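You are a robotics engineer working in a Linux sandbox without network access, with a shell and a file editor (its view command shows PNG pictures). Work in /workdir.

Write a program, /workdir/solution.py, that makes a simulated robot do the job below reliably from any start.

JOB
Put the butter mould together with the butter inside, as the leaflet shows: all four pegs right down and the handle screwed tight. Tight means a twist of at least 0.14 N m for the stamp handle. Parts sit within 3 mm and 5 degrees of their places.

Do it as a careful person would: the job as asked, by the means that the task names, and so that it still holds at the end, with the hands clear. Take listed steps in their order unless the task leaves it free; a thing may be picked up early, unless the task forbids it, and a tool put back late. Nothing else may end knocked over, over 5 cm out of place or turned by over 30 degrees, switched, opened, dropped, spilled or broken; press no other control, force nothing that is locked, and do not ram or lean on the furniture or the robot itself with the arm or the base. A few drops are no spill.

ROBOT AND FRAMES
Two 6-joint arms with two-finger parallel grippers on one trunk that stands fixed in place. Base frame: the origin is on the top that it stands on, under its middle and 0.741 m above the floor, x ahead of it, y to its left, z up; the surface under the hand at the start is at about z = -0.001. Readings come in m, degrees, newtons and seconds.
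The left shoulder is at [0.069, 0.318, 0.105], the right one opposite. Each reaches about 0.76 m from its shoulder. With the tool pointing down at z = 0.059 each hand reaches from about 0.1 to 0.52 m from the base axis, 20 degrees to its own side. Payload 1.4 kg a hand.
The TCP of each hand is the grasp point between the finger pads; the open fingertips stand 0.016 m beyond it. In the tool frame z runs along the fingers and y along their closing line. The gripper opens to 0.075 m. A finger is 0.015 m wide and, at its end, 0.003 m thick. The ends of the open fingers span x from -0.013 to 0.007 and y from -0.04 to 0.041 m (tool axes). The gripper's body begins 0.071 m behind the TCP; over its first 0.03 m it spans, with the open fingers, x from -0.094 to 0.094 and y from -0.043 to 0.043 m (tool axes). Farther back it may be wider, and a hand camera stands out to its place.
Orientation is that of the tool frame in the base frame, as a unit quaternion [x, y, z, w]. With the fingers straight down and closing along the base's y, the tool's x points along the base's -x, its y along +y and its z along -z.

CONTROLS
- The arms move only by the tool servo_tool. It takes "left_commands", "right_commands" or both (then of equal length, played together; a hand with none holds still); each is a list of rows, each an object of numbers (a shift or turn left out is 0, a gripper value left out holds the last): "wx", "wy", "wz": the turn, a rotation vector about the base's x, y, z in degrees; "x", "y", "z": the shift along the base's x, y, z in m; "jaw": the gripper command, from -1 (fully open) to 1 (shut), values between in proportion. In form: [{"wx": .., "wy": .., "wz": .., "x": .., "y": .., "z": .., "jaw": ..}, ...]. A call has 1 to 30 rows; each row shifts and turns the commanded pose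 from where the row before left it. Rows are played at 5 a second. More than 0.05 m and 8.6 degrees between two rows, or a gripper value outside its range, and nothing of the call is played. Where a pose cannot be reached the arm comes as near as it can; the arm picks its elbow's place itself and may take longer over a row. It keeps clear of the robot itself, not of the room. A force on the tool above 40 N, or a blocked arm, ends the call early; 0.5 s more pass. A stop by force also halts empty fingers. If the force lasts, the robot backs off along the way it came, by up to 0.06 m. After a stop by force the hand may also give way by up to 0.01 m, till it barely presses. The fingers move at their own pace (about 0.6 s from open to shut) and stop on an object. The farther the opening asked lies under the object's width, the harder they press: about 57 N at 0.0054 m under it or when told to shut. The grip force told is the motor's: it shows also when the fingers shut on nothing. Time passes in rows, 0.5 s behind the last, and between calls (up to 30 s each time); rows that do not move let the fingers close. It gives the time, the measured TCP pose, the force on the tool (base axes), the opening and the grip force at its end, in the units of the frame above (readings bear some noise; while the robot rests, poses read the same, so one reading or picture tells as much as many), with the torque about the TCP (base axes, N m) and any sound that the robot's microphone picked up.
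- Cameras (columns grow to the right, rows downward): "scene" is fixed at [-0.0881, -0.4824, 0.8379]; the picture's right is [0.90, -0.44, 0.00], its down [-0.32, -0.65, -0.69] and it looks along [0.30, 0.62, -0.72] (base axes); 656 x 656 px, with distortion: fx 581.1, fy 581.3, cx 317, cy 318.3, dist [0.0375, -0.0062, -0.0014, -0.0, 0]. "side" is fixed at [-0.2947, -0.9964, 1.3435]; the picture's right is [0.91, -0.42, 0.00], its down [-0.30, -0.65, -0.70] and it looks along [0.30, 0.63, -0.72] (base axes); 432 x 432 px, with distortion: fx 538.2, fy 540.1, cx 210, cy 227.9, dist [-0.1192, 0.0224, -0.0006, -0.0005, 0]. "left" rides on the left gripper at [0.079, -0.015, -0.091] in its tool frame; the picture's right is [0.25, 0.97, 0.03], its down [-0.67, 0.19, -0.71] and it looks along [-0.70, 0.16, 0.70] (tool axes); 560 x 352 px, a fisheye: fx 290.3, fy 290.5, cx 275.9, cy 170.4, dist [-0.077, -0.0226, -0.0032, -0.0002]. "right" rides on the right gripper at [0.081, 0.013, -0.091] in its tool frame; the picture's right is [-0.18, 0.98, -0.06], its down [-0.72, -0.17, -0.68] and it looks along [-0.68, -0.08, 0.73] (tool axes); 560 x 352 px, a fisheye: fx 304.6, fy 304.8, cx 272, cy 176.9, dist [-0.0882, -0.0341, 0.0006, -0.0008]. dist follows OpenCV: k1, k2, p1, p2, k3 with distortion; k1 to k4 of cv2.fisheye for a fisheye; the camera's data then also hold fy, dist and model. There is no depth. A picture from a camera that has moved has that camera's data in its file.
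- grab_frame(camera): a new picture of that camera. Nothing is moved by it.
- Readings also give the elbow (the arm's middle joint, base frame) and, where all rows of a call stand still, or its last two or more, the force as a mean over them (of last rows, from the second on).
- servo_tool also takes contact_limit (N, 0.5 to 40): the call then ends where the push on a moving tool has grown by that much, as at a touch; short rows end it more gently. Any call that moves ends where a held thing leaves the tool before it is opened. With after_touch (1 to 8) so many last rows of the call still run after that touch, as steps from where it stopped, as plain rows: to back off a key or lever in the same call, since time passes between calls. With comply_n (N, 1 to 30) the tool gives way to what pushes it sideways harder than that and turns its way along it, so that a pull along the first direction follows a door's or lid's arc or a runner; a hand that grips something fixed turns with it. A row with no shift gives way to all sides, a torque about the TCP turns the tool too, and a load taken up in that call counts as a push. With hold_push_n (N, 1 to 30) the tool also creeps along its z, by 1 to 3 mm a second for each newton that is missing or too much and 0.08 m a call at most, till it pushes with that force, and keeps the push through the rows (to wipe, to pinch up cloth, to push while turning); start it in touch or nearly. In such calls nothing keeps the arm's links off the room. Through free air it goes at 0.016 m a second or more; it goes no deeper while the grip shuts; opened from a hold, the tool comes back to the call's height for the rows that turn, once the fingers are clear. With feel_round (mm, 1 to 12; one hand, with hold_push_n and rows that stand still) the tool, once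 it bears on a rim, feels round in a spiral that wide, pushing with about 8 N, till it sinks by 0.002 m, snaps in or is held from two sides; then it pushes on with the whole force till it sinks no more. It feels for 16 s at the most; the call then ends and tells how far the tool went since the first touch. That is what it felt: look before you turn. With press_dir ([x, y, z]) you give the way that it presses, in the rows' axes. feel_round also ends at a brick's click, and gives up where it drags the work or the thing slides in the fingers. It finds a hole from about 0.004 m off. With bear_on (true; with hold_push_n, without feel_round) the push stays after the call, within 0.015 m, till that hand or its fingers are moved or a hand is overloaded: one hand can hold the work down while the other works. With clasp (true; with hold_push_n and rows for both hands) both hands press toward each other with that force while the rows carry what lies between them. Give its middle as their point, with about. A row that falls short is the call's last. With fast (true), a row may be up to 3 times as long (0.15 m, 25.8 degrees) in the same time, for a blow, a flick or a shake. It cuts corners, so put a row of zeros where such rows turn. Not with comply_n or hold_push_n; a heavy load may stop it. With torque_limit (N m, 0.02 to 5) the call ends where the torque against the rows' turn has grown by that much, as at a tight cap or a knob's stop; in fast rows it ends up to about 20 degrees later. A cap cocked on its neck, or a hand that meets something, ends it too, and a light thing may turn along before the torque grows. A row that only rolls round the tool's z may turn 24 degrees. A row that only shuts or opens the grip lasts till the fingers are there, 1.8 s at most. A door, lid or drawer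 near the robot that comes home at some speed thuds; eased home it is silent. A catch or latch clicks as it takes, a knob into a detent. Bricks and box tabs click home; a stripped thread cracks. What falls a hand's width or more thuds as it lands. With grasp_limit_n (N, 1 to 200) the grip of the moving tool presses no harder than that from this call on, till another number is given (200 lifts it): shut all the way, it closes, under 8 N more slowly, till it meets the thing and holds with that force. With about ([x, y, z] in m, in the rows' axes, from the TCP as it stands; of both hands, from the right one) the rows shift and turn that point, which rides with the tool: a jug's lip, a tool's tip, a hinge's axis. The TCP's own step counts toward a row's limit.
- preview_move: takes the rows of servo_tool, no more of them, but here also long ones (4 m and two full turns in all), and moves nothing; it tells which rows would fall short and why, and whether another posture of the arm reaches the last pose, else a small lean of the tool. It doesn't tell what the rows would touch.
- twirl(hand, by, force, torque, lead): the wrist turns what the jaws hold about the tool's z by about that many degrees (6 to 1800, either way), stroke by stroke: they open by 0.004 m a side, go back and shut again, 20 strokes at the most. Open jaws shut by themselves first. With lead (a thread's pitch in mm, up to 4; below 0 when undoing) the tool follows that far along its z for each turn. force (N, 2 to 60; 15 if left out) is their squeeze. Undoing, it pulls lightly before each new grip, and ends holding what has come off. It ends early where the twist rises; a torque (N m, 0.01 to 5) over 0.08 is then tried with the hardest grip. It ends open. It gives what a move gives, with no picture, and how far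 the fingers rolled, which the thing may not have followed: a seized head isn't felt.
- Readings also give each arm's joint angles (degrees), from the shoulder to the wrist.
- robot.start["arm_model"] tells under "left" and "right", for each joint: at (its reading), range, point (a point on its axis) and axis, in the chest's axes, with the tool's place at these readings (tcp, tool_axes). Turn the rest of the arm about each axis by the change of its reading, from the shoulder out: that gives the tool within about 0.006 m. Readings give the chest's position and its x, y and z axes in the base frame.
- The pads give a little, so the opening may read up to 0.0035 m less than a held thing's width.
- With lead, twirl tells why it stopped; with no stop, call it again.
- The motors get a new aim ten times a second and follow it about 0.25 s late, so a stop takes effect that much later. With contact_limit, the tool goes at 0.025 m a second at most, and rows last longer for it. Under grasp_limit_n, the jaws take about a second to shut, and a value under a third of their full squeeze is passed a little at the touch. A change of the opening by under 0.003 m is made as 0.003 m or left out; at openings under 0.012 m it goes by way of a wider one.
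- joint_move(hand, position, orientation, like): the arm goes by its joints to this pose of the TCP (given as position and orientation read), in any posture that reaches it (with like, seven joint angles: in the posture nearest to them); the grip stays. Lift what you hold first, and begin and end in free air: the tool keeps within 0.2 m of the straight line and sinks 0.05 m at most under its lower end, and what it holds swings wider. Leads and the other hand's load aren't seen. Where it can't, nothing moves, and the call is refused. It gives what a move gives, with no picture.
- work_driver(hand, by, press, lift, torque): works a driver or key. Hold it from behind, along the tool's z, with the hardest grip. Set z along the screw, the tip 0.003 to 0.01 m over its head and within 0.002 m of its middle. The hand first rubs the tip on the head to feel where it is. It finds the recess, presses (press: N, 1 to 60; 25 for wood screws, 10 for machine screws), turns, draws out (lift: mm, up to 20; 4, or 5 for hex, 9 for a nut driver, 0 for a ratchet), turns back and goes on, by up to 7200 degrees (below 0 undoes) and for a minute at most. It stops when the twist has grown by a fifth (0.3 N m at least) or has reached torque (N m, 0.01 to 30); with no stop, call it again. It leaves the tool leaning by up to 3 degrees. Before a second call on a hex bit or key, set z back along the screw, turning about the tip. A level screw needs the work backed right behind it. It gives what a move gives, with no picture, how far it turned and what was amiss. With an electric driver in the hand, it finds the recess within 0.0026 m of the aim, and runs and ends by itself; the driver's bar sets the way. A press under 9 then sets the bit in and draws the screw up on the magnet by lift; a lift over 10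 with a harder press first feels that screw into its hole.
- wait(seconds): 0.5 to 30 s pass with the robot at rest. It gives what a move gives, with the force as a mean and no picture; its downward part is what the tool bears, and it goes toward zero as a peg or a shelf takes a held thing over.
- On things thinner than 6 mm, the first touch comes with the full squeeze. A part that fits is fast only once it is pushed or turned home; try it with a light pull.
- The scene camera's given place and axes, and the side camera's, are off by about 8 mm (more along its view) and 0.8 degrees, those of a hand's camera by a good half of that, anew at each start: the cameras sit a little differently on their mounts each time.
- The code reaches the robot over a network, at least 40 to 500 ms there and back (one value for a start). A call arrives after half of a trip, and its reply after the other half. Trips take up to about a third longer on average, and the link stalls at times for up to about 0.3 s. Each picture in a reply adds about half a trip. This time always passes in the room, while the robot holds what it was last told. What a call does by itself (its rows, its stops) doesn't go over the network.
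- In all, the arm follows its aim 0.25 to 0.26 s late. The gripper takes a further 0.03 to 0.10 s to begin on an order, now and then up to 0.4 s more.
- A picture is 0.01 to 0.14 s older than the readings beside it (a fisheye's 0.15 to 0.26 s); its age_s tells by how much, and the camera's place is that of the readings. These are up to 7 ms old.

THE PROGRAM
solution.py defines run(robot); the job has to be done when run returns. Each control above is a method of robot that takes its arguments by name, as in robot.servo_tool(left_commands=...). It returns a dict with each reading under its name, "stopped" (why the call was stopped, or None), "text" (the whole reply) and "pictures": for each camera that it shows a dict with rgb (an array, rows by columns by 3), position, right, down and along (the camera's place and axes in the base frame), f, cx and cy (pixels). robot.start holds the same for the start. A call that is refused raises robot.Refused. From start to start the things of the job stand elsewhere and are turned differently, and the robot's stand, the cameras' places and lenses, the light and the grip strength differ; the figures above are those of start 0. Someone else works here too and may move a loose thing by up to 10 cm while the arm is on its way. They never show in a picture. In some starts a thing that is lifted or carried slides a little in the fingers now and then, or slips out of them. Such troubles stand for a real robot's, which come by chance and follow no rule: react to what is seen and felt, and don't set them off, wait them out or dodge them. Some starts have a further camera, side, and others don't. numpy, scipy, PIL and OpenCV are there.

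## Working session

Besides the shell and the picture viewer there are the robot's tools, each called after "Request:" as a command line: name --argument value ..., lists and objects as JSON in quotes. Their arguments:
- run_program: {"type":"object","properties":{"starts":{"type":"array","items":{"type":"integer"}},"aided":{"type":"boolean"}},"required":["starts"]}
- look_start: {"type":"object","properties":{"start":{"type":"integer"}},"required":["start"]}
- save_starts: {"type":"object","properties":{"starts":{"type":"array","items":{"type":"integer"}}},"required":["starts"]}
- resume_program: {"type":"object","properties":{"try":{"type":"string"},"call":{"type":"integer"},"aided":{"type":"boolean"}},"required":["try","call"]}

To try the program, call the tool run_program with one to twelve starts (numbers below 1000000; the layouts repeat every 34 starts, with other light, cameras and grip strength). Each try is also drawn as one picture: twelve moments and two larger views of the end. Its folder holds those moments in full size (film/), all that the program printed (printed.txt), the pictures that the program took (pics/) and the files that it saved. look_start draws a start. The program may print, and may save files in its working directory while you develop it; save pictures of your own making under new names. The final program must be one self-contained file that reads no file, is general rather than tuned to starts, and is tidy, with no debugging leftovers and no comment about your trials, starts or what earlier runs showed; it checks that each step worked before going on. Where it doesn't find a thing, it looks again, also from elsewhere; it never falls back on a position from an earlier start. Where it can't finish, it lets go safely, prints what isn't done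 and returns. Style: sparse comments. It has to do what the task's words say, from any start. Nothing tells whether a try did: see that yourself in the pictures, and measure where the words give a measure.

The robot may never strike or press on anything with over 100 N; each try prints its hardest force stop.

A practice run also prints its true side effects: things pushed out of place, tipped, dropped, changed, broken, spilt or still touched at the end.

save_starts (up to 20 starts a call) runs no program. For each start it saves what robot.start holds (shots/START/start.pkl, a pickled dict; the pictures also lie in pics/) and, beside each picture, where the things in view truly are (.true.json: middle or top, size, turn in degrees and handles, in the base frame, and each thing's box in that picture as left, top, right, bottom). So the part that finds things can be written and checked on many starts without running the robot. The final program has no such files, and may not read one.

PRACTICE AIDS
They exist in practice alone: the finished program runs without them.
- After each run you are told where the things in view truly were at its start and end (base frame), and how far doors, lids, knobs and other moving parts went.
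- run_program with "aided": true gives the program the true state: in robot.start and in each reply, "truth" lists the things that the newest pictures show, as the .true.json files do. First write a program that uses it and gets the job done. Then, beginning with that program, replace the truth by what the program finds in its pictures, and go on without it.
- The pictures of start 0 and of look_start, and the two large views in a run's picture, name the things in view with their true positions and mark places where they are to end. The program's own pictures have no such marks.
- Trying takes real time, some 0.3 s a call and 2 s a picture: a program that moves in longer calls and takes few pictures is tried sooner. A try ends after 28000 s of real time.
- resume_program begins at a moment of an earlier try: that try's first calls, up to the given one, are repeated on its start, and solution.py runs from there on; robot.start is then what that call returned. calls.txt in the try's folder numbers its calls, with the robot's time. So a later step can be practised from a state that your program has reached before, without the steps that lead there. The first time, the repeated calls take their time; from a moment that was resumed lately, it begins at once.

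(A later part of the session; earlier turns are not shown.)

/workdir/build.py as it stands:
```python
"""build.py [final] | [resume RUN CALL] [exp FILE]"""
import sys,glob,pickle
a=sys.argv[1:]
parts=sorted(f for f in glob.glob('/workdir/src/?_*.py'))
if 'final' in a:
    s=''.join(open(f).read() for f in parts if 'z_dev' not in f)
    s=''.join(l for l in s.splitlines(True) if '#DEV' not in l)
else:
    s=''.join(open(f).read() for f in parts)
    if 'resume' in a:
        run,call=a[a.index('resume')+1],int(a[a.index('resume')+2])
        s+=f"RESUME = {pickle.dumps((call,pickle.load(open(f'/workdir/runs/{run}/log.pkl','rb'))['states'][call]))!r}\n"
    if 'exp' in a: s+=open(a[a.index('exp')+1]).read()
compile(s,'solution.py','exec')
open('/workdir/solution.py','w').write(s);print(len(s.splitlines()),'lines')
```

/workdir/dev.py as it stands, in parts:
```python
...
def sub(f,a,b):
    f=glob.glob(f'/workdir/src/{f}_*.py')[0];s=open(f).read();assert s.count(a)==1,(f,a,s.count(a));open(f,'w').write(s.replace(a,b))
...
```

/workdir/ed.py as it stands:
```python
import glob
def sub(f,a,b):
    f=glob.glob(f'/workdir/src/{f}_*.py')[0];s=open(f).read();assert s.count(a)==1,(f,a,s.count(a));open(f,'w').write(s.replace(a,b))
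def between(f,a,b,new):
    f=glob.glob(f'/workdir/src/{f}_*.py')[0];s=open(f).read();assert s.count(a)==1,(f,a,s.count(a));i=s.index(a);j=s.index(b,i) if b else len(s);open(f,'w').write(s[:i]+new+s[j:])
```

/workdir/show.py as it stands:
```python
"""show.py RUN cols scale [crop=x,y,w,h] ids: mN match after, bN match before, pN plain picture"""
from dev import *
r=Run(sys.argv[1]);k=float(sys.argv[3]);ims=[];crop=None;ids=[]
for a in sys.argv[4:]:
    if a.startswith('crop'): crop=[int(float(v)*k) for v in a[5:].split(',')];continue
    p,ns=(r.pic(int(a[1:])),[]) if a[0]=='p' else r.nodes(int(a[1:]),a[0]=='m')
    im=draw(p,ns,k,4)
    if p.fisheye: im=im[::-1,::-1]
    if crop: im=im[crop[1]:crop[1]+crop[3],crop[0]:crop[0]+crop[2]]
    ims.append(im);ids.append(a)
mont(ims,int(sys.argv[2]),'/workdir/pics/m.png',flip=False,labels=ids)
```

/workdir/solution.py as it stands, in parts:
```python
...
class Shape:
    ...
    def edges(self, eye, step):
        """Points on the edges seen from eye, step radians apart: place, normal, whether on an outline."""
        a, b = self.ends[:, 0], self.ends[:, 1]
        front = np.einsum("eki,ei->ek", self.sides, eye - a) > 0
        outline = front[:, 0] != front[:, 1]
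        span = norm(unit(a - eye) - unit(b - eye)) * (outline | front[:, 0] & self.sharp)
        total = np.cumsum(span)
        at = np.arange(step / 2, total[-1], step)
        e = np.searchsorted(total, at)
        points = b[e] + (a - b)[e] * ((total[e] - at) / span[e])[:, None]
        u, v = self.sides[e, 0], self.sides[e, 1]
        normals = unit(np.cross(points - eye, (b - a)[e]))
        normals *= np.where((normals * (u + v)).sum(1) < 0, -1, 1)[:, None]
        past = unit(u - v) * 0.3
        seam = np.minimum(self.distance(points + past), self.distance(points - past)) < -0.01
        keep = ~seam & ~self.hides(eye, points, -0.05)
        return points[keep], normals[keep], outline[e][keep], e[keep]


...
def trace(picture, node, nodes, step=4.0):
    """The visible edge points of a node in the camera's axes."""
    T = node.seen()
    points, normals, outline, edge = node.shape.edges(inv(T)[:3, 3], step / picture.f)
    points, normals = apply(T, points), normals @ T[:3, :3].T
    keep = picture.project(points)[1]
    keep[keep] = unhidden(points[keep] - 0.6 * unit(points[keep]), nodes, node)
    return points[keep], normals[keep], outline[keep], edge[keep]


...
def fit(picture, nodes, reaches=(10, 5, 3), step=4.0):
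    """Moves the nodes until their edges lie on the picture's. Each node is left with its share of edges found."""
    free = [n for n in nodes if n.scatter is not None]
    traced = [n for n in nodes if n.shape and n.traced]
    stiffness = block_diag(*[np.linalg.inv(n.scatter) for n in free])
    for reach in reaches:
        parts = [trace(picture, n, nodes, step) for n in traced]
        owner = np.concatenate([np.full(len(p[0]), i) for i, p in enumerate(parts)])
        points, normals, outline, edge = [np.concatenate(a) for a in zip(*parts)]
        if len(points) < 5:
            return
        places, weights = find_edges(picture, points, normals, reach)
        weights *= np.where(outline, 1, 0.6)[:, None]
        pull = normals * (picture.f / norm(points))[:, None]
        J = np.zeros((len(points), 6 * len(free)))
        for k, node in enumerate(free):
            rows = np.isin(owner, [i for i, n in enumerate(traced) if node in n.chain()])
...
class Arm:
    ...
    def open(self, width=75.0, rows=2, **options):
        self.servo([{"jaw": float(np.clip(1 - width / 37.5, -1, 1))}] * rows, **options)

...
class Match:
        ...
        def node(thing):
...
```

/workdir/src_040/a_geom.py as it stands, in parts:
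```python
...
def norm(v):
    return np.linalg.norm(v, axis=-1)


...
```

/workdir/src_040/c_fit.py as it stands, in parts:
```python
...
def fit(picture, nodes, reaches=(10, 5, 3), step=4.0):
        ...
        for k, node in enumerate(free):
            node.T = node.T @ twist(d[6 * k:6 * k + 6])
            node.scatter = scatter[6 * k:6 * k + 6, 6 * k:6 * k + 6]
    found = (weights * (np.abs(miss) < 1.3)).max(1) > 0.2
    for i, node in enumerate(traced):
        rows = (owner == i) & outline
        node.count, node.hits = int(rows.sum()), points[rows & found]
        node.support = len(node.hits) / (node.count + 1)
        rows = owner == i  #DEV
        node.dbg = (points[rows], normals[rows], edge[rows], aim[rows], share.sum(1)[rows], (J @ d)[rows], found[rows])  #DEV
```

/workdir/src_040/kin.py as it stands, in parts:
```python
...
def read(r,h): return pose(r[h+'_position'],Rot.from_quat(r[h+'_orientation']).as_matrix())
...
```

```bash
cd /workdir && cat src/d_kin.py src/h_search.py
```

```text
# ---------------------------------------------------------------- the arms' kinematics
# Joints, alike for both arms: swing, shoulder, elbow, wrist pitch, wrist lean, roll. At zero the tool points down.

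DOWN = np.diag([-1.0, 1.0, -1.0])
FOOT = {"left": np.array([60.0, 300, 105]), "right": np.array([60.0, -300, 105])}
AXES = np.array([Z, Y, Y, Y, X, Z])
LINKS = np.array([[20, 0, 0], [0, 0, 264], [245, 0, 60], [0, 0, -74], [0, 0, 0], [-44, 0, -166.3]])
MASSES = np.array([0, 1.3, 1.0, 0.45, 0.35, 0.8])
LOW = np.array([-140, -80, -69, -176, -86, -116.0])
HIGH = np.array([140, 116, 83, -3.5, 86, 116.0])


def spin(axis, degrees):
    K = np.cross(np.eye(3), axis)
    a = np.asarray(degrees)[..., None, None] * RAD
    return np.eye(3) + np.sin(a) * K + (1 - np.cos(a)) * (K @ K)


def skeleton(hand, q):
    """The poses of the links' far ends, for any array of joint angles."""
    R, p = np.eye(3), FOOT[hand]
    links = np.zeros(q.shape + (4, 4))
    for i in range(6):
        R = R @ spin(AXES[i], q[..., i])
        p = p + R @ LINKS[i]
        links[..., i, :3, :3], links[..., i, :3, 3], links[..., i, 3, 3] = R, p, 1
    return links


def forward(hand, q):
    return skeleton(hand, q)[..., 5, :, :] @ pose(R=DOWN)


def outreach(hand, q):
    """How far the wrist stands out from the axis of the swing."""
    return skeleton(hand, q * (0, 1, 1, 1, 1, 1))[..., 3, 0, 3] - FOOT[hand][0]


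def joint_lines(hand, q):
    """Each joint's place and axis, and the middle of the link that it carries."""
    links = skeleton(hand, q)
    spans, axes = [np.einsum("...ij,...j->...i", links[..., :3, :3], v) for v in (LINKS, AXES)]
    return links[..., :3, 3] - spans, axes, links[..., :3, 3] - spans / 2


def weight_torques(hand, q):
    places, axes, middles = joint_lines(hand, q)
    beyond = np.triu(np.tile(MASSES, (6, 1)))
    moment = beyond @ middles - beyond.sum(1)[:, None] * places
    return (np.cross(moment, -9.81e-3 * Z) * axes).sum(-1)


def inverse(hand, T):
    R = T[..., :3, :3] @ DOWN
    wrist = T[..., :3, 3] - R @ LINKS[5] - FOOT[hand]
    swing = np.arctan2(wrist[..., 1], wrist[..., 0])
    R = spin(Z, -swing / RAD) @ R
    pitch = np.arctan2(R[..., 0, 2], R[..., 2, 2])
    lean = -np.arcsin(R[..., 1, 2].clip(-1, 1))
    roll = np.arctan2(R[..., 1, 0], R[..., 1, 1])
    out = norm(wrist[..., :2]) - LINKS[3, 2] * np.sin(pitch) - LINKS[0, 0]
    up = wrist[..., 2] - LINKS[3, 2] * np.cos(pitch)
    a, b, c = norm(LINKS[1]), norm(LINKS[2]), np.hypot(out, up)
    shoulder = np.arctan2(out, up) - np.arccos(np.clip((a * a + c * c - b * b) / (2 * a * c), -1, 1))
    elbow = np.arccos(np.clip((c * c - a * a - b * b) / (2 * a * b), -1, 1)) - np.arctan2(LINKS[2, 0], LINKS[2, 2])
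    return np.stack([swing, shoulder, elbow, pitch - shoulder - elbow, lean, roll], -1) / RAD


# ---------------------------------------------------------------- finding things by colour and outline

# Mean and spread of (log red/green, log green/blue, log green), and how far each follows the table's tint.
PAINTS = {
    "table": ((-0.26, 0.18, 4.65), (0.06, 0.05, 0.4), 1.0),
    "pale": ((0.05, 0.31, 5.0), (0.07, 0.11, 0.4), 0.5),
    "glaring": ((0, 0.15, 5.58), (0.04, 0.068, 0.08), 0),
    "red": ((0.34, 0.41, 4.2), (0.11, 0.14, 0.5), 0.4),
    "dark": ((0.15, 0.25, 3.45), (0.1, 0.14, 0.5), 0.4),
    "white": ((-0.02, 0.06, 5.35), (0.05, 0.06, 0.25), 0.4),
    "black": ((-0.05, -0.02, 3.9), (0.07, 0.09, 0.6), 0.4),
}


def paint_shares(view):
    """For each pixel, how likely each paint is."""
    if view.paints is None:
        red, green, blue = np.log(view.picture.smooth + 12).transpose(2, 0, 1)
        tint = np.dstack([red - green, green - blue, green])
        grid = np.mgrid[0:720:12, -700:700:12, 0:1].reshape(3, 1, -1).T
        samples, inside = view.picture.sample(tint, apply(inv(view.eye()), grid))
        samples = samples[inside & (samples[..., 0] < -0.1) & (samples[..., 1] > -0.02) & (samples[..., 2] > 3.9)]
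        cast = np.median(samples, 0) - PAINTS["table"][0] if len(samples) > 20 else np.zeros(3)
        odds = np.dstack([(1 + norm((tint - mean - follows * cast) / spread) ** 2 / 8) ** -5.5 / np.prod(spread)
                          for mean, spread, follows in PAINTS.values()])
        share = dict(zip(PAINTS, (odds / odds.sum(-1, keepdims=True)).transpose(2, 0, 1)))
        share["pale"] = share["pale"] + share.pop("glaring")
        share["brown"] = share["pale"] + share["red"]
        darker = (cv2.morphologyEx(blue, cv2.MORPH_CLOSE, np.ones((61, 61))) - blue - 0.1) * 4
        share["print"] = (share["brown"] + share["dark"]) * darker.clip(0, 1)
        share["paper"] = (share["white"] + share["pale"]) * (1 - darker.clip(0, 1))
        view.paints = {paint: values.astype(np.float16) for paint, values in share.items()}
    return view.paints


def fill(image, corners, value):
    cv2.fillConvexPoly(image, cv2.convexHull((corners * 8).clip(-3e4, 3e4).astype(np.int32)), value, shift=3)


def unexplained(view, things, paints):
    """The shares of some paints, less what these things and the arms account for."""
    picture, back = view.picture, inv(view.eye())
    masks = np.ones((len(paints),) + picture.rgb.shape[:2], np.uint8)
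    for thing in things:
        for solid in thing.shape.solids:
            points = np.vstack([solid.points, solid.points[solid.ends].mean(1)])
            pixels, inside = picture.project(apply(back @ thing.world(), points))
            for mask, paint in zip(masks[1:], paints[1:]):
                if inside.any() and (paint == solid.paint or thing.kind == "leaflet"):
                    fill(mask, pixels, 0)
    for arm, q, width in view.postures:
        if arm is not view.arm:
            centres, radii = arm.balls(q[None], width)
            for centre, radius in zip(apply(back, centres[0]), radii):
                pixel, inside = picture.project(centre)
                for mask in masks[1:] if inside else ():
                    cv2.circle(mask, pixel.astype(int).tolist(), int(picture.f * radius / norm(centre)), 0, -1)
    for node in gripper(Node(None, inv(view.mount())), view.width)[1:] if view.arm else ():
        for solid, mask in itertools.product(node.shape.solids, masks):
            fill(mask, picture.project(apply(node.seen(), solid.points))[0], 0)
    masks = cv2.erode(np.dstack(masks), np.ones((5, 5), np.uint8))
    return np.dstack([paint_shares(view)[paint] for paint in paints]).astype(np.float32) * masks


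def grain(image, faint):
    """Edges as doubled directions, so that it does not matter which side is the brighter."""
    down, across = np.gradient(image, axis=(0, 1))
    doubled = ((across + 1j * down) ** 2).sum(-1)
    return np.dstack([doubled.real, doubled.imag]) / (abs(doubled)[..., None] + faint ** 2)


def proposals(view, family, others, spots, turns, strange=None, tile=150):
    """Slides the painted silhouette of a family over tiles of the table. Gives (score, move), the best first.

    The turns, about the family's middle, may also raise it. Given a mask of strange edges, the outline counts too."""
    solids = [(apply(t.world(), s.points), s.paint) for t in family for s in t.shape.solids]
    points = np.vstack([p for p, _ in solids])
    middle = (points.min(0) + points.max(0)) / 2
    radius = norm(points - middle).max()
    centres = np.array([p.mean(0) for p, _ in solids])
    prints = [(apply(family[0].T, corners), "print") for corners in PRINTS if family[0].kind == "leaflet"]
    paints = ["table"] + sorted({paint for _, paint in solids + prints})
    shares, eye = unexplained(view, others, paints), view.eye()
    pitch = max(radius / 24, 2.5) if strange is None else 1 + radius / 45
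    found = []
    for spot in np.c_[spots, np.full(len(spots), middle[2])]:
        above = eye[:3, 3] - spot
        if above[2] < max(0.3 * norm(above), points[:, 2].max() - middle[2] + 25):
            continue
        half = int(min(radius * norm(above) / above[2], 1.6 * radius) / pitch) + 4
        span = np.arange(-half - int(tile / 2 / pitch) - 1, half + int(tile / 2 / pitch) + 2) * pitch
        plane = apply(inv(eye), np.dstack([*np.meshgrid(span, span), np.zeros((len(span),) * 2)]) + spot)
        patch, inside = view.picture.sample(shares, plane)
        patch *= inside[..., None]
        if strange is not None and inside[half:-half, half:-half].any():
            edges = grain(np.log(view.picture.sample(view.picture.smooth, plane)[0] + 30), 0.06)
            edges *= (view.picture.sample(strange, plane)[0] * inside)[..., None]
            patch = np.dstack([patch, cv2.GaussianBlur(edges, (0, 0), 0.8)]).astype(np.float32)
        elif (patch[half:-half, half:-half, 1:].sum(-1) > 0.5).sum() < 12:
            continue
        for T in turns:
            turned = pose(above * T[2, 3] / above[2], T[:3, :3]) @ pose(-middle)
            label = np.zeros((2 * half + 1,) * 2, np.uint8)
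            order = np.argsort(2 * centres[:, 2] - norm(apply(turned, centres) - above))
            for p, paint in [solids[i] for i in order] + prints:
                p = apply(turned, p)
                shadow = above[:2] + (p - above)[:, :2] * above[2] / (above[2] - p[:, 2:])
                fill(label, shadow / pitch + half, paints.index(paint))
            body = label > 0
            rim = (cv2.dilate(label, np.ones((7, 7), np.uint8)) > 0) & ~body
            body, rim = body / (body.sum() + 1), rim / (rim.sum() + 1)
            template = np.dstack([0.2 * rim - body] + [body * (0.3 + 0.7 * (label == k)) - rim for k in range(1, len(paints))])
            if prints:
                paper, printed = [(label == k) / ((label == k).sum() + 1) for k in (1, 2)]
                template = np.dstack([template[..., 0], 0.5 * paper - 0.3 * printed - 0.1 * rim, 0.8 * (printed - paper)])
            elif patch.shape[2] > len(paints):
                outline = grain(np.sign(body)[..., None], 0.1)
                template = np.dstack([0.5 * template, outline / (norm(outline).sum() + 1)])
            _, score, _, (u, v) = cv2.minMaxLoc(cv2.matchTemplate(patch, template.astype(np.float32), cv2.TM_CCORR))
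            found.append((score, pose(spot + (span[u + half], span[v + half], 0)) @ turned))
    return sorted(found, key=first, reverse=True)
```

```bash
cd /workdir && wc -l src/*; python3 - <<'E'
import ast,collections
s=open('solution.py').read();t=ast.parse(s)
names=collections.Counter()
for n in ast.walk(t):
    if isinstance(n,ast.Name) and isinstance(n.ctx,ast.Load): names[n.id]+=1
    elif isinstance(n,ast.Attribute) and isinstance(n.ctx,ast.Load): names[n.attr]+=1
defs=set()
for n in ast.walk(t):
    if isinstance(n,(ast.FunctionDef,ast.ClassDef)): defs.add(n.name)
    elif isinstance(n,ast.Name) and isinstance(n.ctx,ast.Store): defs.add(n.id)
    elif isinstance(n,ast.Attribute) and isinstance(n.ctx,ast.Store): defs.add(n.attr)
    elif isinstance(n,ast.arg): defs.add(n.arg)
print('unused',sorted(d for d in defs if not names[d]))
for f in ast.walk(t):
    if isinstance(f,ast.FunctionDef):
        st={n.id for n in ast.walk(f) if isinstance(n,ast.Name) and isinstance(n.ctx,ast.Store)}|{a.arg for a in f.args.args}
        ld={n.id for n in ast.walk(f) if isinstance(n,ast.Name) and isinstance(n.ctx,ast.Load)}
        u=st-ld-{'_','self'}
        if u: print(f.name,u)
E
```

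```text
   217 src/a_geom.py
    58 src/b_shapes.py
    99 src/c_fit.py
    68 src/d_kin.py
   338 src/e_arm.py
   232 src/g_scene.py
   123 src/h_search.py
   386 src/i_survey.py
   255 src/k_plan.py
    47 src/kin.py
   572 src/m_job.py
   160 src/z_dev.py
  2555 total
unused ['_']
fit {'edge'}
```

```bash
cd /workdir && grep -n "dbg\|\.edges(\|trace(" src/*.py dev.py show.py | cut -c1-170
```

```text
src/c_fit.py:30:def trace(picture, node, nodes, step=4.0):
src/c_fit.py:33:    points, normals, outline, edge = node.shape.edges(inv(T)[:3, 3], step / picture.f)
src/c_fit.py:65:        parts = [trace(picture, n, nodes, step) for n in traced]
src/c_fit.py:99:        node.dbg = (points[rows], normals[rows], edge[rows], aim[rows], share.sum(1)[rows], (J @ d)[rows], found[rows])  #DEV
src/i_survey.py:210:            u, v = view.picture.project(trace(view.picture, node, match.shapes, 1.0)[0])[0].round().astype(int).T
dev.py:31:            P,_,o,_=trace(pic,n,nodes,step)
dev.py:64:                P,Nn,o,e=trace(pic,n,ns)
```

```bash
cd /workdir && python3 - <<'E'
from ed import *
sub('a','return points[keep], normals[keep], outline[e][keep], e[keep]','return points[keep], normals[keep], outline[e][keep]')
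sub('c','points, normals, outline, edge = node.shape.edges','points, normals, outline = node.shape.edges')
sub('c','return points[keep], normals[keep], outline[keep], edge[keep]','return points[keep], normals[keep], outline[keep]')
sub('c','points, normals, outline, edge = [np.concatenate','points, normals, outline = [np.concatenate')
between('c','        rows = owner == i  #DEV',None,'')
s=open('dev.py').read().replace('P,_,o,_=trace','P,_,o=trace').replace('P,Nn,o,e=trace','P,Nn,o=trace');open('dev.py','w').write(s)
E
python3 build.py final && python3 -c "import solution" && cp solution.py final_041.py && sed -n '/def fit(/,/^def level/p' solution.py | tail -14; grep -n "    for _ in range(2):" solution.py | head; python3 - <<'E'
import re
s=open('/workdir/solution.py').read()
print([l.strip() for l in s.splitlines() if re.search(r'\b(trial|run|start \d|earlier|debug|test)s?\b',l) and ('#' in l or '"""' in l)])
E
```

```text
2309 lines
            self.grip(3.5, width - under)
            if self.squeeze > 3.4:
                return

    def let_go(self):
        part, self.held, self.load, self.blind = self.held, None, 0.0, 0
        if part and part.parent is self:
            part.rest(None, part.world())
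        return part


# ---------------------------------------------------------------- the things on the table

def level(shift, yaw, give=0.0):
1930:        for _ in range(2):
1970:            for _ in range(2):
[]
```

Request:
run_program --starts '[1020,1021,1022,1023,1024,1025,1026,1027,1028,1029,1030,1031]' --aided false

```text
start 1020: the program ran to its end; ended at 1328 s after 606 calls; force stops 0; side effects: none; picture: runs/041_start1020/film.png
truly, at the start (base frame, m): mould board middle [0.268, 0.194, 0.014], turned -89.0 degrees; long side middle [0.319, 0.52, 0.041], turned 111.0 degrees; long side middle [0.367, 0.538, 0.041], turned 111.0 degrees; end piece middle [0.221, 0.483, 0.041], turned 111.0 degrees; end piece middle [0.27, 0.501, 0.041], turned 111.0 degrees; peg middle [0.206, 0.018, 0.039], turned -68.0 degrees; peg middle [0.205, -0.028, 0.039], turned 38.0 degrees; peg middle [0.204, -0.074, 0.039], turned -95.0 degrees; peg middle [0.203, -0.12, 0.039], turned 65.0 degrees; butter block middle [0.036, -0.106, 0.021], turned -159.0 degrees; butter stamp middle [0.42, 0.095, 0.015], turned -37.0 degrees; stamp handle middle [0.417, 0.309, 0.015], turned -112.0 degrees; slotted holder middle [0.294, 0.511, 0.01], turned -69.0 degrees; butter tile middle [0.363, -0.056, 0.003], turned -106.0 degrees; peg holder middle [0.205, -0.051, 0.017], turned -91.0 degrees; leaflet middle [0.652, 0.075, 0.132], turned -93.0 degrees
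truly, at the end (base frame, m): mould board middle [0.268, 0.194, 0.014], turned -89.0 degrees; long side middle [0.305, 0.195, 0.051], turned -89.0 degrees; long side middle [0.232, 0.194, 0.051], turned -89.0 degrees; end piece middle [0.269, 0.132, 0.051], turned 1.0 degrees; end piece middle [0.266, 0.257, 0.051], turned 1.0 degrees; peg middle [0.306, 0.12, 0.067], turned -37.0 degrees; peg middle [0.233, 0.118, 0.067], turned 73.0 degrees; peg middle [0.303, 0.272, 0.067], turned 144.0 degrees; peg middle [0.231, 0.27, 0.067], turned 76.0 degrees; butter block middle [0.27, 0.195, 0.051], turned -88.0 degrees; butter stamp middle [0.267, 0.195, 0.089], turned -88.0 degrees; stamp handle middle [0.267, 0.195, 0.115], turned -164.0 degrees; slotted holder middle [0.294, 0.511, 0.01], turned -69.0 degrees; apple cider bottle middle [0.262, -0.81, 0.074], turned -93.0 degrees
The mould is together and the handle is tight.

start 1021: the program ran to its end; ended at 1689 s after 741 calls; force stops 0; side effects: none; picture: runs/041_start1021/film.png
truly, at the start (base frame, m): mould board middle [0.43, 0.249, 0.007], turned -120.0 degrees; long side middle [0.7, 0.329, 0.034], turned 24.0 degrees; long side middle [0.721, 0.281, 0.034], turned 24.0 degrees; end piece middle [0.658, 0.424, 0.034], turned 24.0 degrees; end piece middle [0.679, 0.376, 0.034], turned 24.0 degrees; peg middle [0.163, 0.163, 0.032], turned 30.0 degrees; peg middle [0.121, 0.144, 0.032], turned 13.0 degrees; peg middle [0.078, 0.126, 0.032], turned 4.0 degrees; peg middle [0.036, 0.107, 0.032], turned 163.0 degrees; butter block middle [0.207, -0.069, 0.02], turned -35.0 degrees; butter stamp middle [0.412, -0.064, 0.008], turned 174.0 degrees; stamp handle middle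 [0.561, 0.132, 0.008], turned -132.0 degrees; slotted holder middle [0.689, 0.352, 0.003], turned -156.0 degrees; butter tile middle [0.277, -0.017, -0.004], turned 47.0 degrees; leaflet middle [0.67, -0.093, 0.125], turned -140.0 degrees; peg holder middle [0.099, 0.135, 0.01], turned -156.0 degrees
truly, at the end (base frame, m): mould board middle [0.43, 0.249, 0.007], turned -120.0 degrees; long side middle [0.461, 0.23, 0.044], turned 60.0 degrees; long side middle [0.398, 0.266, 0.044], turned 59.0 degrees; end piece middle [0.399, 0.195, 0.044], turned -30.0 degrees; end piece middle [0.462, 0.302, 0.044], turned -31.0 degrees; peg middle [0.436, 0.332, 0.06], turned 74.0 degrees; peg middle [0.359, 0.201, 0.06], turned -134.0 degrees; peg middle [0.499, 0.296, 0.06], turned -47.0 degrees; peg middle [0.422, 0.165, 0.06], turned -135.0 degrees; butter block middle [0.428, 0.248, 0.044], turned 62.0 degrees; butter stamp middle [0.431, 0.25, 0.082], turned 60.0 degrees; stamp handle middle [0.431, 0.25, 0.108], turned 79.0 degrees
The mould is together and the handle is tight.

start 1022: the program ran to its end; ended at 1537 s after 717 calls; force stops 0; side effects: none; picture: runs/041_start1022/film.png
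truly, at the start (base frame, m): mould board middle [0.274, 0.203, 0.01], turned 173.0 degrees; long side middle [0.216, 0.497, 0.037], turned 50.0 degrees; long side middle [0.255, 0.463, 0.037], turned 50.0 degrees; end piece middle [0.137, 0.564, 0.037], turned 50.0 degrees; end piece middle [0.176, 0.53, 0.037], turned 50.0 degrees; peg middle [0.191, 0.004, 0.035], turned 152.0 degrees; peg middle [0.161, -0.03, 0.035], turned 64.0 degrees; peg middle [0.13, -0.065, 0.035], turned -2.0 degrees; peg middle [0.1, -0.099, 0.035], turned -95.0 degrees; butter block middle [0.35, -0.026, 0.025], turned -83.0 degrees; butter stamp middle [0.471, -0.031, 0.011], turned -166.0 degrees; stamp handle middle [0.42, 0.389, 0.011], turned 151.0 degrees; butter tile middle [0.351, -0.037, -0.001], turned -86.0 degrees; leaflet middle [0.705, 0.269, 0.128], turned -96.0 degrees; slotted holder middle [0.196, 0.514, 0.006], turned -130.0 degrees; peg holder middle [0.146, -0.048, 0.013], turned -131.0 degrees
truly, at the end (base frame, m): mould board middle [0.274, 0.202, 0.01], turned 173.0 degrees; long side middle [0.278, 0.239, 0.047], turned -7.0 degrees; long side middle [0.269, 0.166, 0.047], turned -7.0 degrees; end piece middle [0.335, 0.194, 0.047], turned 82.0 degrees; end piece middle [0.212, 0.211, 0.047], turned -97.0 degrees; peg middle [0.354, 0.229, 0.063], turned 157.0 degrees; peg middle [0.194, 0.176, 0.063], turned 67.0 degrees; peg middle [0.203, 0.248, 0.063], turned 35.0 degrees; peg middle [0.344, 0.157, 0.063], turned -87.0 degrees; butter block middle [0.273, 0.202, 0.047], turned -6.0 degrees; butter stamp middle [0.273, 0.203, 0.085], turned 173.0 degrees; stamp handle middle [0.273, 0.203, 0.111], turned 156.0 degrees; slotted holder middle [0.196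, 0.514, 0.006], turned -130.0 degrees; butter tile middle [0.351, -0.037, -0.001], turned -86.0 degrees; peg holder middle [0.146, -0.048, 0.013], turned -131.0 degrees
The mould is together and the handle is tight.

start 1023: the program ran to its end; ended at 1509 s after 713 calls; force stops 0; side effects: none; picture: runs/041_start1023/film.png
truly, at the start (base frame, m): mould board middle [0.235, 0.113, 0.011], turned -9.0 degrees; long side middle [0.252, 0.448, 0.038], turned 101.0 degrees; long side middle [0.303, 0.458, 0.038], turned 101.0 degrees; end piece middle [0.149, 0.428, 0.038], turned 101.0 degrees; end piece middle [0.201, 0.438, 0.038], turned 101.0 degrees; peg middle [0.207, -0.13, 0.036], turned 180.0 degrees; peg middle [0.203, -0.176, 0.036], turned -95.0 degrees; peg middle [0.2, -0.222, 0.036], turned -34.0 degrees; peg middle [0.197, -0.268, 0.036], turned -98.0 degrees; butter block middle [0.464, -0.011, 0.026], turned -109.0 degrees; butter stamp middle [0.485, 0.355, 0.012], turned 62.0 degrees; stamp handle middle [0.431, 0.199, 0.012], turned -86.0 degrees; peg holder middle [0.202, -0.199, 0.014], turned -94.0 degrees; slotted holder middle [0.226, 0.443, 0.007], turned -79.0 degrees; butter tile middle [0.448, -0.071, 0.0], turned -102.0 degrees; leaflet middle [0.651, 0.049, 0.129], turned -93.0 degrees
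truly, at the end (base frame, m): mould board middle [0.235, 0.113, 0.011], turned -9.0 degrees; long side middle [0.228, 0.077, 0.048], turned -10.0 degrees; long side middle [0.24, 0.149, 0.048], turned -10.0 degrees; end piece middle [0.173, 0.124, 0.048], turned -100.0 degrees; end piece middle [0.296, 0.103, 0.048], turned -100.0 degrees; peg middle [0.315, 0.136, 0.064], turned -118.0 degrees; peg middle [0.166, 0.162, 0.064], turned -42.0 degrees; peg middle [0.153, 0.09, 0.064], turned 176.0 degrees; peg middle [0.303, 0.064, 0.064], turned 96.0 degrees; butter block middle [0.232, 0.113, 0.048], turned -8.0 degrees; butter stamp middle [0.234, 0.114, 0.086], turned -9.0 degrees; stamp handle middle [0.234, 0.114, 0.112], turned -174.0 degrees; slotted holder middle [0.226, 0.443, 0.007], turned -79.0 degrees; peg holder middle [0.202, -0.2, 0.014], turned -94.0 degrees
The mould is together and the handle is tight.

start 1024: the program ran to its end; ended at 1506 s after 678 calls; force stops 0; side effects: none; picture: runs/041_start1024/film.png
truly, at the start (base frame, m): mould board middle [0.318, 0.205, 0.011], turned -104.0 degrees; long side middle [0.35, 0.529, 0.038], turned 92.0 degrees; long side middle [0.402, 0.531, 0.038], turned 92.0 degrees; end piece middle [0.246, 0.526, 0.038], turned 92.0 degrees; end piece middle [0.298, 0.528, 0.038], turned 92.0 degrees; peg middle [0.138, -0.027, 0.036], turned -3.0 degrees; peg middle [0.151, -0.071, 0.036], turned -104.0 degrees; peg middle [0.163, -0.115, 0.036], turned -45.0 degrees; peg middle [0.176, -0.159, 0.036], turned 68.0 degrees; butter block middle [0.473, -0.003, 0.022], turned -97.0 degrees; butter stamp middle [0.464, 0.174, 0.012], turned 82.0 degrees; stamp handle middle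 [0.559, 0.189, 0.012], turned -103.0 degrees; slotted holder middle [0.324, 0.529, 0.007], turned -88.0 degrees; butter tile middle [0.428, -0.119, 0.0], turned -82.0 degrees; peg holder middle [0.157, -0.093, 0.014], turned -74.0 degrees
truly, at the end (base frame, m): mould board middle [0.318, 0.205, 0.011], turned -104.0 degrees; long side middle [0.353, 0.195, 0.048], turned 76.0 degrees; long side middle [0.282, 0.213, 0.048], turned 76.0 degrees; end piece middle [0.333, 0.264, 0.048], turned -14.0 degrees; end piece middle [0.303, 0.144, 0.048], turned -13.0 degrees; peg middle [0.371, 0.268, 0.064], turned -123.0 degrees; peg middle [0.335, 0.122, 0.064], turned -45.0 degrees; peg middle [0.264, 0.139, 0.064], turned 12.0 degrees; peg middle [0.301, 0.286, 0.064], turned -85.0 degrees; butter block middle [0.317, 0.203, 0.048], turned 77.0 degrees; butter stamp middle [0.316, 0.205, 0.086], turned 76.0 degrees; stamp handle middle [0.316, 0.205, 0.112], turned -142.0 degrees; slotted holder middle [0.324, 0.529, 0.007], turned -88.0 degrees; apple cider bottle middle [0.271, -0.823, 0.071], turned -95.0 degrees
The mould is together and the handle is tight.

start 1025: the program ran to its end; ended at 1325 s after 635 calls; force stops 0; side effects: none; picture: runs/041_start1025/film.png
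truly, at the start (base frame, m): mould board middle [0.22, -0.23, 0.01], turned 86.0 degrees; long side middle [0.358, 0.042, 0.037], turned 102.0 degrees; long side middle [0.433, 0.065, 0.037], turned 101.0 degrees; end piece middle [0.279, 0.035, 0.037], turned 101.0 degrees; end piece middle [0.33, 0.045, 0.037], turned 101.0 degrees; peg middle [0.188, -0.466, 0.035], turned -159.0 degrees; peg middle [0.156, -0.499, 0.035], turned -51.0 degrees; peg middle [0.125, -0.533, 0.035], turned -47.0 degrees; peg middle [0.093, -0.566, 0.035], turned -11.0 degrees; butter block middle [0.442, -0.499, 0.021], turned -59.0 degrees; butter stamp middle [0.437, -0.307, 0.011], turned 171.0 degrees; stamp handle middle [0.468, -0.154, 0.011], turned -140.0 degrees; leaflet middle [0.652, -0.296, 0.128], turned -96.0 degrees; butter tile middle [0.355, -0.52, -0.001], turned -95.0 degrees; slotted holder middle [0.356, 0.05, 0.006], turned -79.0 degrees; peg holder middle [0.14, -0.516, 0.013], turned -134.0 degrees
truly, at the end (base frame, m): 
The mould is together and the handle is tight.

start 1026: the program ran to its end; ended at 1642 s after 688 calls; force stops 0; side effects: none; picture: runs/041_start1026/film.png
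truly, at the start (base frame, m): 
truly, at the end (base frame, m): mould board middle [0.277, 0.14, 0.013], turned -172.0 degrees; long side middle [0.272, 0.176, 0.05], turned -172.0 degrees; long side middle [0.282, 0.104, 0.05], turned -172.0 degrees; end piece middle [0.216, 0.132, 0.05], turned -82.0 degrees; end piece middle [0.338, 0.148, 0.05], turned -82.0 degrees; peg middle [0.347, 0.186, 0.066], turned 112.0 degrees; peg middle [0.357, 0.115, 0.066], turned 172.0 degrees; peg middle [0.196, 0.165, 0.066], turned -10.0 degrees; peg middle [0.206, 0.094, 0.066], turned -37.0 degrees; butter block middle [0.277, 0.141, 0.05], turned -172.0 degrees; butter stamp middle [0.277, 0.14, 0.088], turned 8.0 degrees; stamp handle middle [0.277, 0.14, 0.114], turned -157.0 degrees; slotted holder middle [0.323, 0.425, 0.009], turned -84.0 degrees; apple cider bottle middle [0.327, -0.84, 0.073], turned -91.0 degrees
The mould is together and the handle is tight.

start 1027: the program ran to its end; ended at 1465 s after 671 calls; force stops 0; side effects: none; picture: runs/041_start1027/film.png
truly, at the start (base frame, m): mould board middle [0.252, 0.21, 0.006], turned 76.0 degrees; long side middle [0.326, 0.517, 0.033], turned 121.0 degrees; long side middle [0.371, 0.544, 0.033], turned 121.0 degrees; end piece middle [0.238, 0.462, 0.033], turned 121.0 degrees; end piece middle [0.282, 0.49, 0.033], turned 121.0 degrees; peg middle [0.272, -0.075, 0.031], turned 101.0 degrees; peg middle [0.267, -0.12, 0.031], turned 6.0 degrees; peg middle [0.263, -0.166, 0.031], turned 170.0 degrees; peg middle [0.258, -0.212, 0.031], turned -146.0 degrees; butter block middle [0.418, -0.08, 0.019], turned 63.0 degrees; butter stamp middle [0.472, 0.281, 0.007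], turned -174.0 degrees; stamp handle middle [0.453, 0.347, 0.006], turned -78.0 degrees; slotted holder middle [0.304, 0.503, 0.002], turned -59.0 degrees; peg holder middle [0.265, -0.143, 0.009], turned -96.0 degrees; butter tile middle [0.429, 0.009, -0.005], turned -84.0 degrees
truly, at the end (base frame, m): mould board middle [0.252, 0.21, 0.006], turned 76.0 degrees; long side middle [0.288, 0.202, 0.043], turned 76.0 degrees; long side middle [0.217, 0.219, 0.043], turned -104.0 degrees; end piece middle [0.237, 0.15, 0.043], turned -14.0 degrees; end piece middle [0.267, 0.271, 0.043], turned -14.0 degrees; peg middle [0.269, 0.129, 0.059], turned 153.0 degrees; peg middle [0.306, 0.276, 0.059], turned -29.0 degrees; peg middle [0.236, 0.293, 0.059], turned 21.0 degrees; peg middle [0.199, 0.146, 0.059], turned -65.0 degrees; butter block middle [0.253, 0.21, 0.043], turned -103.0 degrees; butter stamp middle [0.252, 0.211, 0.081], turned 77.0 degrees; stamp handle middle [0.252, 0.211, 0.106], turned -147.0 degrees; slotted holder middle [0.304, 0.503, 0.002], turned -59.0 degrees; apple cider bottle middle [0.333, -0.817, 0.066], turned -90.0 degrees
The mould is together and the handle is tight.

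start 1028: the program ran to its end; ended at 1671 s after 750 calls; force stops 0; side effects: none; picture: runs/041_start1028/film.png
truly, at the start (base frame, m): mould board middle [0.313, 0.152, 0.013], turned -87.0 degrees; long side middle [0.286, 0.441, 0.04], turned 113.0 degrees; long side middle [0.333, 0.461, 0.04], turned 113.0 degrees; end piece middle [0.19, 0.401, 0.04], turned 113.0 degrees; end piece middle [0.238, 0.421, 0.04], turned 113.0 degrees; peg middle [0.162, -0.055, 0.038], turned -119.0 degrees; peg middle [0.168, -0.1, 0.038], turned 134.0 degrees; peg middle [0.175, -0.146, 0.038], turned -100.0 degrees; peg middle [0.181, -0.191, 0.038], turned -83.0 degrees; butter block middle [0.45, -0.232, 0.025], turned 127.0 degrees; butter stamp middle [0.516, 0.078, 0.014], turned -110.0 degrees; stamp handle middle [0.507, 0.326, 0.014], turned 56.0 degrees; slotted holder middle [0.262, 0.431, 0.009], turned -67.0 degrees; butter tile middle [0.407, -0.147, 0.002], turned -121.0 degrees; peg holder middle [0.172, -0.123, 0.016], turned -82.0 degrees; leaflet middle [0.707, -0.03, 0.131], turned -84.0 degrees
truly, at the end (base frame, m): mould board middle [0.313, 0.152, 0.013], turned -87.0 degrees; long side middle [0.276, 0.15, 0.05], turned -88.0 degrees; long side middle [0.349, 0.153, 0.05], turned 93.0 degrees; end piece middle [0.31, 0.213, 0.05], turned -178.0 degrees; end piece middle [0.315, 0.09, 0.05], turned -178.0 degrees; peg middle [0.346, 0.229, 0.066], turned 145.0 degrees; peg middle [0.353, 0.077, 0.066], turned -178.0 degrees; peg middle [0.273, 0.226, 0.066], turned -104.0 degrees; peg middle [0.28, 0.074, 0.066], turned -149.0 degrees; butter stamp middle [0.312, 0.152, 0.088], turned 93.0 degrees; stamp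 handle middle [0.312, 0.152, 0.114], turned 137.0 degrees; slotted holder middle [0.262, 0.431, 0.009], turned -67.0 degrees
The mould is together and the handle is tight.

start 1029: the program ran to its end; ended at 1580 s after 674 calls; force stops 0; side effects: none; picture: runs/041_start1029/film.png
truly, at the start (base frame, m): mould board middle [0.237, 0.043, 0.012], turned 94.0 degrees; long side middle [0.289, 0.319, 0.039], turned 66.0 degrees; long side middle [0.336, 0.297, 0.039], turned 66.0 degrees; end piece middle [0.194, 0.361, 0.039], turned 66.0 degrees; end piece middle [0.241, 0.34, 0.039], turned 66.0 degrees; peg middle [0.167, -0.152, 0.037], turned 55.0 degrees; peg middle [0.172, -0.197, 0.037], turned 19.0 degrees; peg middle [0.178, -0.243, 0.037], turned 48.0 degrees; peg middle [0.183, -0.289, 0.037], turned -94.0 degrees; butter block middle [0.437, 0.104, 0.019], turned 116.0 degrees; butter stamp middle [0.455, -0.173, 0.019], turned -164.0 degrees; stamp handle middle [0.499, 0.19, 0.013], turned -102.0 degrees; butter tile middle [0.415, -0.25, 0.001], turned 106.0 degrees; slotted holder middle [0.265, 0.329, 0.008], turned -114.0 degrees; peg holder middle [0.175, -0.22, 0.015], turned -83.0 degrees; stoneware jar middle [0.702, 0.446, 0.058], turned -28.0 degrees
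truly, at the end (base frame, m): mould board middle [0.237, 0.043, 0.012], turned 94.0 degrees; long side middle [0.201, 0.041, 0.049], turned -86.0 degrees; long side middle [0.274, 0.046, 0.049], turned -86.0 degrees; end piece middle [0.241, -0.018, 0.049], turned 4.0 degrees; end piece middle [0.233, 0.105, 0.049], turned 4.0 degrees; peg middle [0.268, 0.121, 0.065], turned 53.0 degrees; peg middle [0.196, 0.116, 0.065], turned 49.0 degrees; peg middle [0.279, -0.03, 0.065], turned 169.0 degrees; peg middle [0.206, -0.035, 0.065], turned -15.0 degrees; butter block middle [0.238, 0.042, 0.049], turned 93.0 degrees; butter stamp middle [0.237, 0.042, 0.087], turned -86.0 degrees; stamp handle middle [0.237, 0.042, 0.113], turned 174.0 degrees; slotted holder middle [0.265, 0.329, 0.008], turned -114.0 degrees; peg holder middle [0.176, -0.221, 0.015], turned -83.0 degrees
The mould is together and the handle is tight.

start 1030: the program ran to its end; ended at 1490 s after 678 calls; force stops 0; side effects: none; picture: runs/041_start1030/film.png
truly, at the start (base frame, m): mould board middle [0.242, -0.095, 0.005], turned -45.0 degrees; long side middle [0.201, 0.193, 0.032], turned 133.0 degrees; long side middle [0.239, 0.228, 0.032], turned 133.0 degrees; end piece middle [0.125, 0.122, 0.032], turned 133.0 degrees; end piece middle [0.163, 0.157, 0.032], turned 133.0 degrees; peg middle [0.324, -0.342, 0.03], turned -103.0 degrees; peg middle [0.365, -0.363, 0.03], turned -51.0 degrees; peg middle [0.406, -0.383, 0.03], turned 136.0 degrees; peg middle [0.447, -0.404, 0.03], turned -170.0 degrees; butter block middle [0.525, -0.164, 0.02], turned 38.0 degrees; butter stamp middle [0.454, 0.019, 0.006], turned 91.0 degrees; stamp handle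 middle [0.405, 0.105, 0.006], turned -22.0 degrees; peg holder middle [0.385, -0.373, 0.008], turned -27.0 degrees; leaflet middle [0.584, 0.166, 0.123], turned -53.0 degrees; butter tile middle [0.543, -0.219, -0.006], turned -43.0 degrees; slotted holder middle [0.182, 0.175, 0.001], turned -47.0 degrees
truly, at the end (base frame, m): mould board middle [0.242, -0.095, 0.005], turned -45.0 degrees; long side middle [0.218, -0.122, 0.042], turned -45.0 degrees; long side middle [0.269, -0.07, 0.042], turned 135.0 degrees; end piece middle [0.199, -0.052, 0.042], turned 45.0 degrees; end piece middle [0.286, -0.14, 0.042], turned 46.0 degrees; peg middle [0.323, -0.124, 0.058], turned 29.0 degrees; peg middle [0.272, -0.175, 0.058], turned -1.0 degrees; peg middle [0.164, -0.068, 0.058], turned 88.0 degrees; peg middle [0.215, -0.016, 0.058], turned 90.0 degrees; butter block middle [0.243, -0.096, 0.042], turned -44.0 degrees; butter stamp middle [0.242, -0.096, 0.08], turned -45.0 degrees; stamp handle middle [0.242, -0.096, 0.106], turned 149.0 degrees; lid middle [0.404, 0.472, 0.116], turned -48.0 degrees; stoneware jar middle [0.404, 0.472, 0.051], turned -48.0 degrees; peg holder middle [0.385, -0.373, 0.008], turned -27.0 degrees
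The mould is together and the handle is tight.

start 1031: the program ran to its end; ended at 1621 s after 766 calls; force stops 0; side effects: none; picture: runs/041_start1031/film.png
truly, at the start (base frame, m): mould board middle [0.319, 0.12, 0.012], turned 178.0 degrees; long side middle [0.407, 0.454, 0.039], turned 77.0 degrees; long side middle [0.458, 0.442, 0.039], turned 77.0 degrees; end piece middle [0.306, 0.478, 0.039], turned 77.0 degrees; end piece middle [0.356, 0.466, 0.039], turned 77.0 degrees; peg middle [0.215, -0.051, 0.037], turned -21.0 degrees; peg middle [0.192, -0.09, 0.037], turned 68.0 degrees; peg middle [0.168, -0.129, 0.037], turned 127.0 degrees; peg middle [0.144, -0.169, 0.037], turned -122.0 degrees; butter block middle [0.372, -0.202, 0.019], turned -152.0 degrees; butter stamp middle [0.534, 0.377, 0.013], turned 78.0 degrees; stamp handle middle [0.356, 0.319, 0.013], turned 87.0 degrees; slotted holder middle [0.382, 0.46, 0.008], turned -103.0 degrees; butter tile middle [0.409, -0.065, 0.001], turned -148.0 degrees; peg holder middle [0.18, -0.11, 0.015], turned -121.0 degrees
truly, at the end (base frame, m): mould board middle [0.319, 0.12, 0.012], turned 178.0 degrees; long side middle [0.32, 0.156, 0.049], turned -2.0 degrees; long side middle [0.318, 0.083, 0.049], turned -2.0 degrees; end piece middle [0.258, 0.121, 0.049], turned -92.0 degrees; end piece middle [0.381, 0.118, 0.049], turned -92.0 degrees; peg middle [0.394, 0.081, 0.065], turned -18.0 degrees; peg middle [0.396, 0.154, 0.065], turned 124.0 degrees; peg middle [0.245, 0.158, 0.065], turned 98.0 degrees; peg middle [0.242, 0.085, 0.065], turned 56.0 degrees; butter block middle [0.319, 0.12, 0.049], turned -1.0 degrees; butter stamp middle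 [0.318, 0.121, 0.087], turned -2.0 degrees; stamp handle middle [0.318, 0.121, 0.112], turned 134.0 degrees; slotted holder middle [0.382, 0.46, 0.008], turned -103.0 degrees
The mould is together and the handle is tight.
```

```bash
cd /workdir && ls runs/041_start1025 && cat > chk.py <<'E'
import sys,numpy as np
# line: start bx by yaw | 2 sides, 2 ends, 4 pegs, butter, stamp (x y each, mm)
G=[(0,36.7)]*2+[(61,0)]*2+[(75.6,36.7)]*4+[(0,0)]*2
for l in sys.stdin:
    v=np.array(l.split(),float)
    if not len(v): continue
    a=np.radians(v[3]);R=np.array([[np.cos(a),-np.sin(a)],[np.sin(a),np.cos(a)]])
    P=(v[4:].reshape(-1,2)-v[1:3])@R;e=np.linalg.norm(abs(P)-G,axis=1)
    print(int(v[0]),e.round(1),'max %.1f'%np.nanmax(e),'butter',P[8].round(1))
E
python3 chk.py <<'E'
1020 268 194 -89 305 195 232 194 269 132 266 257 306 120 233 118 303 272 231 270 270 195 267 195
1021 430 249 -120 461 230 398 266 399 195 462 302 436 332 359 201 499 296 422 165 428 248 431 250
1022 274 202 173 278 239 269 166 335 194 212 211 354 229 194 176 203 248 344 157 273 202 273 203
1023 235 113 -9 228 77 240 149 173 124 296 103 315 136 166 162 153 90 303 64 232 113 234 114
1024 318 205 -104 353 195 282 213 333 264 303 144 371 268 335 122 264 139 301 286 317 203 316 205
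1026 277 140 -172 272 176 282 104 216 132 338 148 347 186 357 115 196 165 206 94 277 141 277 140
1027 252 210 76 288 202 217 219 237 150 267 271 269 129 306 276 236 293 199 146 253 210 252 211
1028 313 152 -87 276 150 349 153 310 213 315 90 346 229 353 77 273 226 280 74 nan nan 312 152
1029 237 43 94 201 41 274 46 241 -18 233 105 268 121 196 116 279 -30 206 -35 238 42 237 42
1030 242 -95 -45 218 -122 269 -70 199 -52 286 -140 323 -124 272 -175 164 -68 215 -16 243 -96 242 -96
1031 319 120 178 320 156 318 83 258 121 381 118 394 81 396 154 245 158 242 85 319 120 318 121
E
```

```text
calls.txt
film
film.png
pics
printed.txt
solution.py
1020 [0.5 0.9 1.  2.2 0.9 0.4 1.8 1.5 2.2 1.4] max 2.2 butter [-1.  2.]
1021 [1.  1.4 1.3 1.5 0.8 1.7 0.6 2.  2.2 1.4] max 2.2 butter [ 1.9 -1.2]
1022 [0.7 0.7 0.7 2.1 0.5 1.3 0.6 0.9 1.  1.4] max 2.1 butter [1.  0.1]
1023 [1.3 0.8 2.3 0.9 1.5 0.9 2.1 1.3 3.  1.4] max 3.0 butter [-3.  -0.5]
1024 [1.3 1.  0.3 1.8 1.7 0.8 1.5 1.3 2.2 2. ] max 2.2 butter [ 2.2 -0.5]
1026 [0.4 0.4 0.8 0.8 0.9 0.8 1.3 1.5 1.  0. ] max 1.5 butter [-0.1 -1. ]
1027 [1.  0.6 0.8 1.8 1.3 1.5 1.5 1.  1.  1. ] max 1.8 butter [ 0.2 -1. ]
1028 [0.4 1.1 0.2 1.6 0.5 1.5 0.7 0.7 nan 1. ] max 1.6 butter [nan nan]
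1029 [0.8 0.6 0.3 1.2 0.3 0.9 0.2 0.3 1.4 1. ] max 1.4 butter [-1.1 -0.9]
1030 [2.2 1.4 0.2 2.1 2.2 2.6 1.5 0.7 1.4 1. ] max 2.6 butter [ 1.4 -0. ]
1031 [0.7 0.4 1.1 1.  0.8 0.2 1.3 1.  0.  1.4] max 1.4 butter [0. 0.]
```

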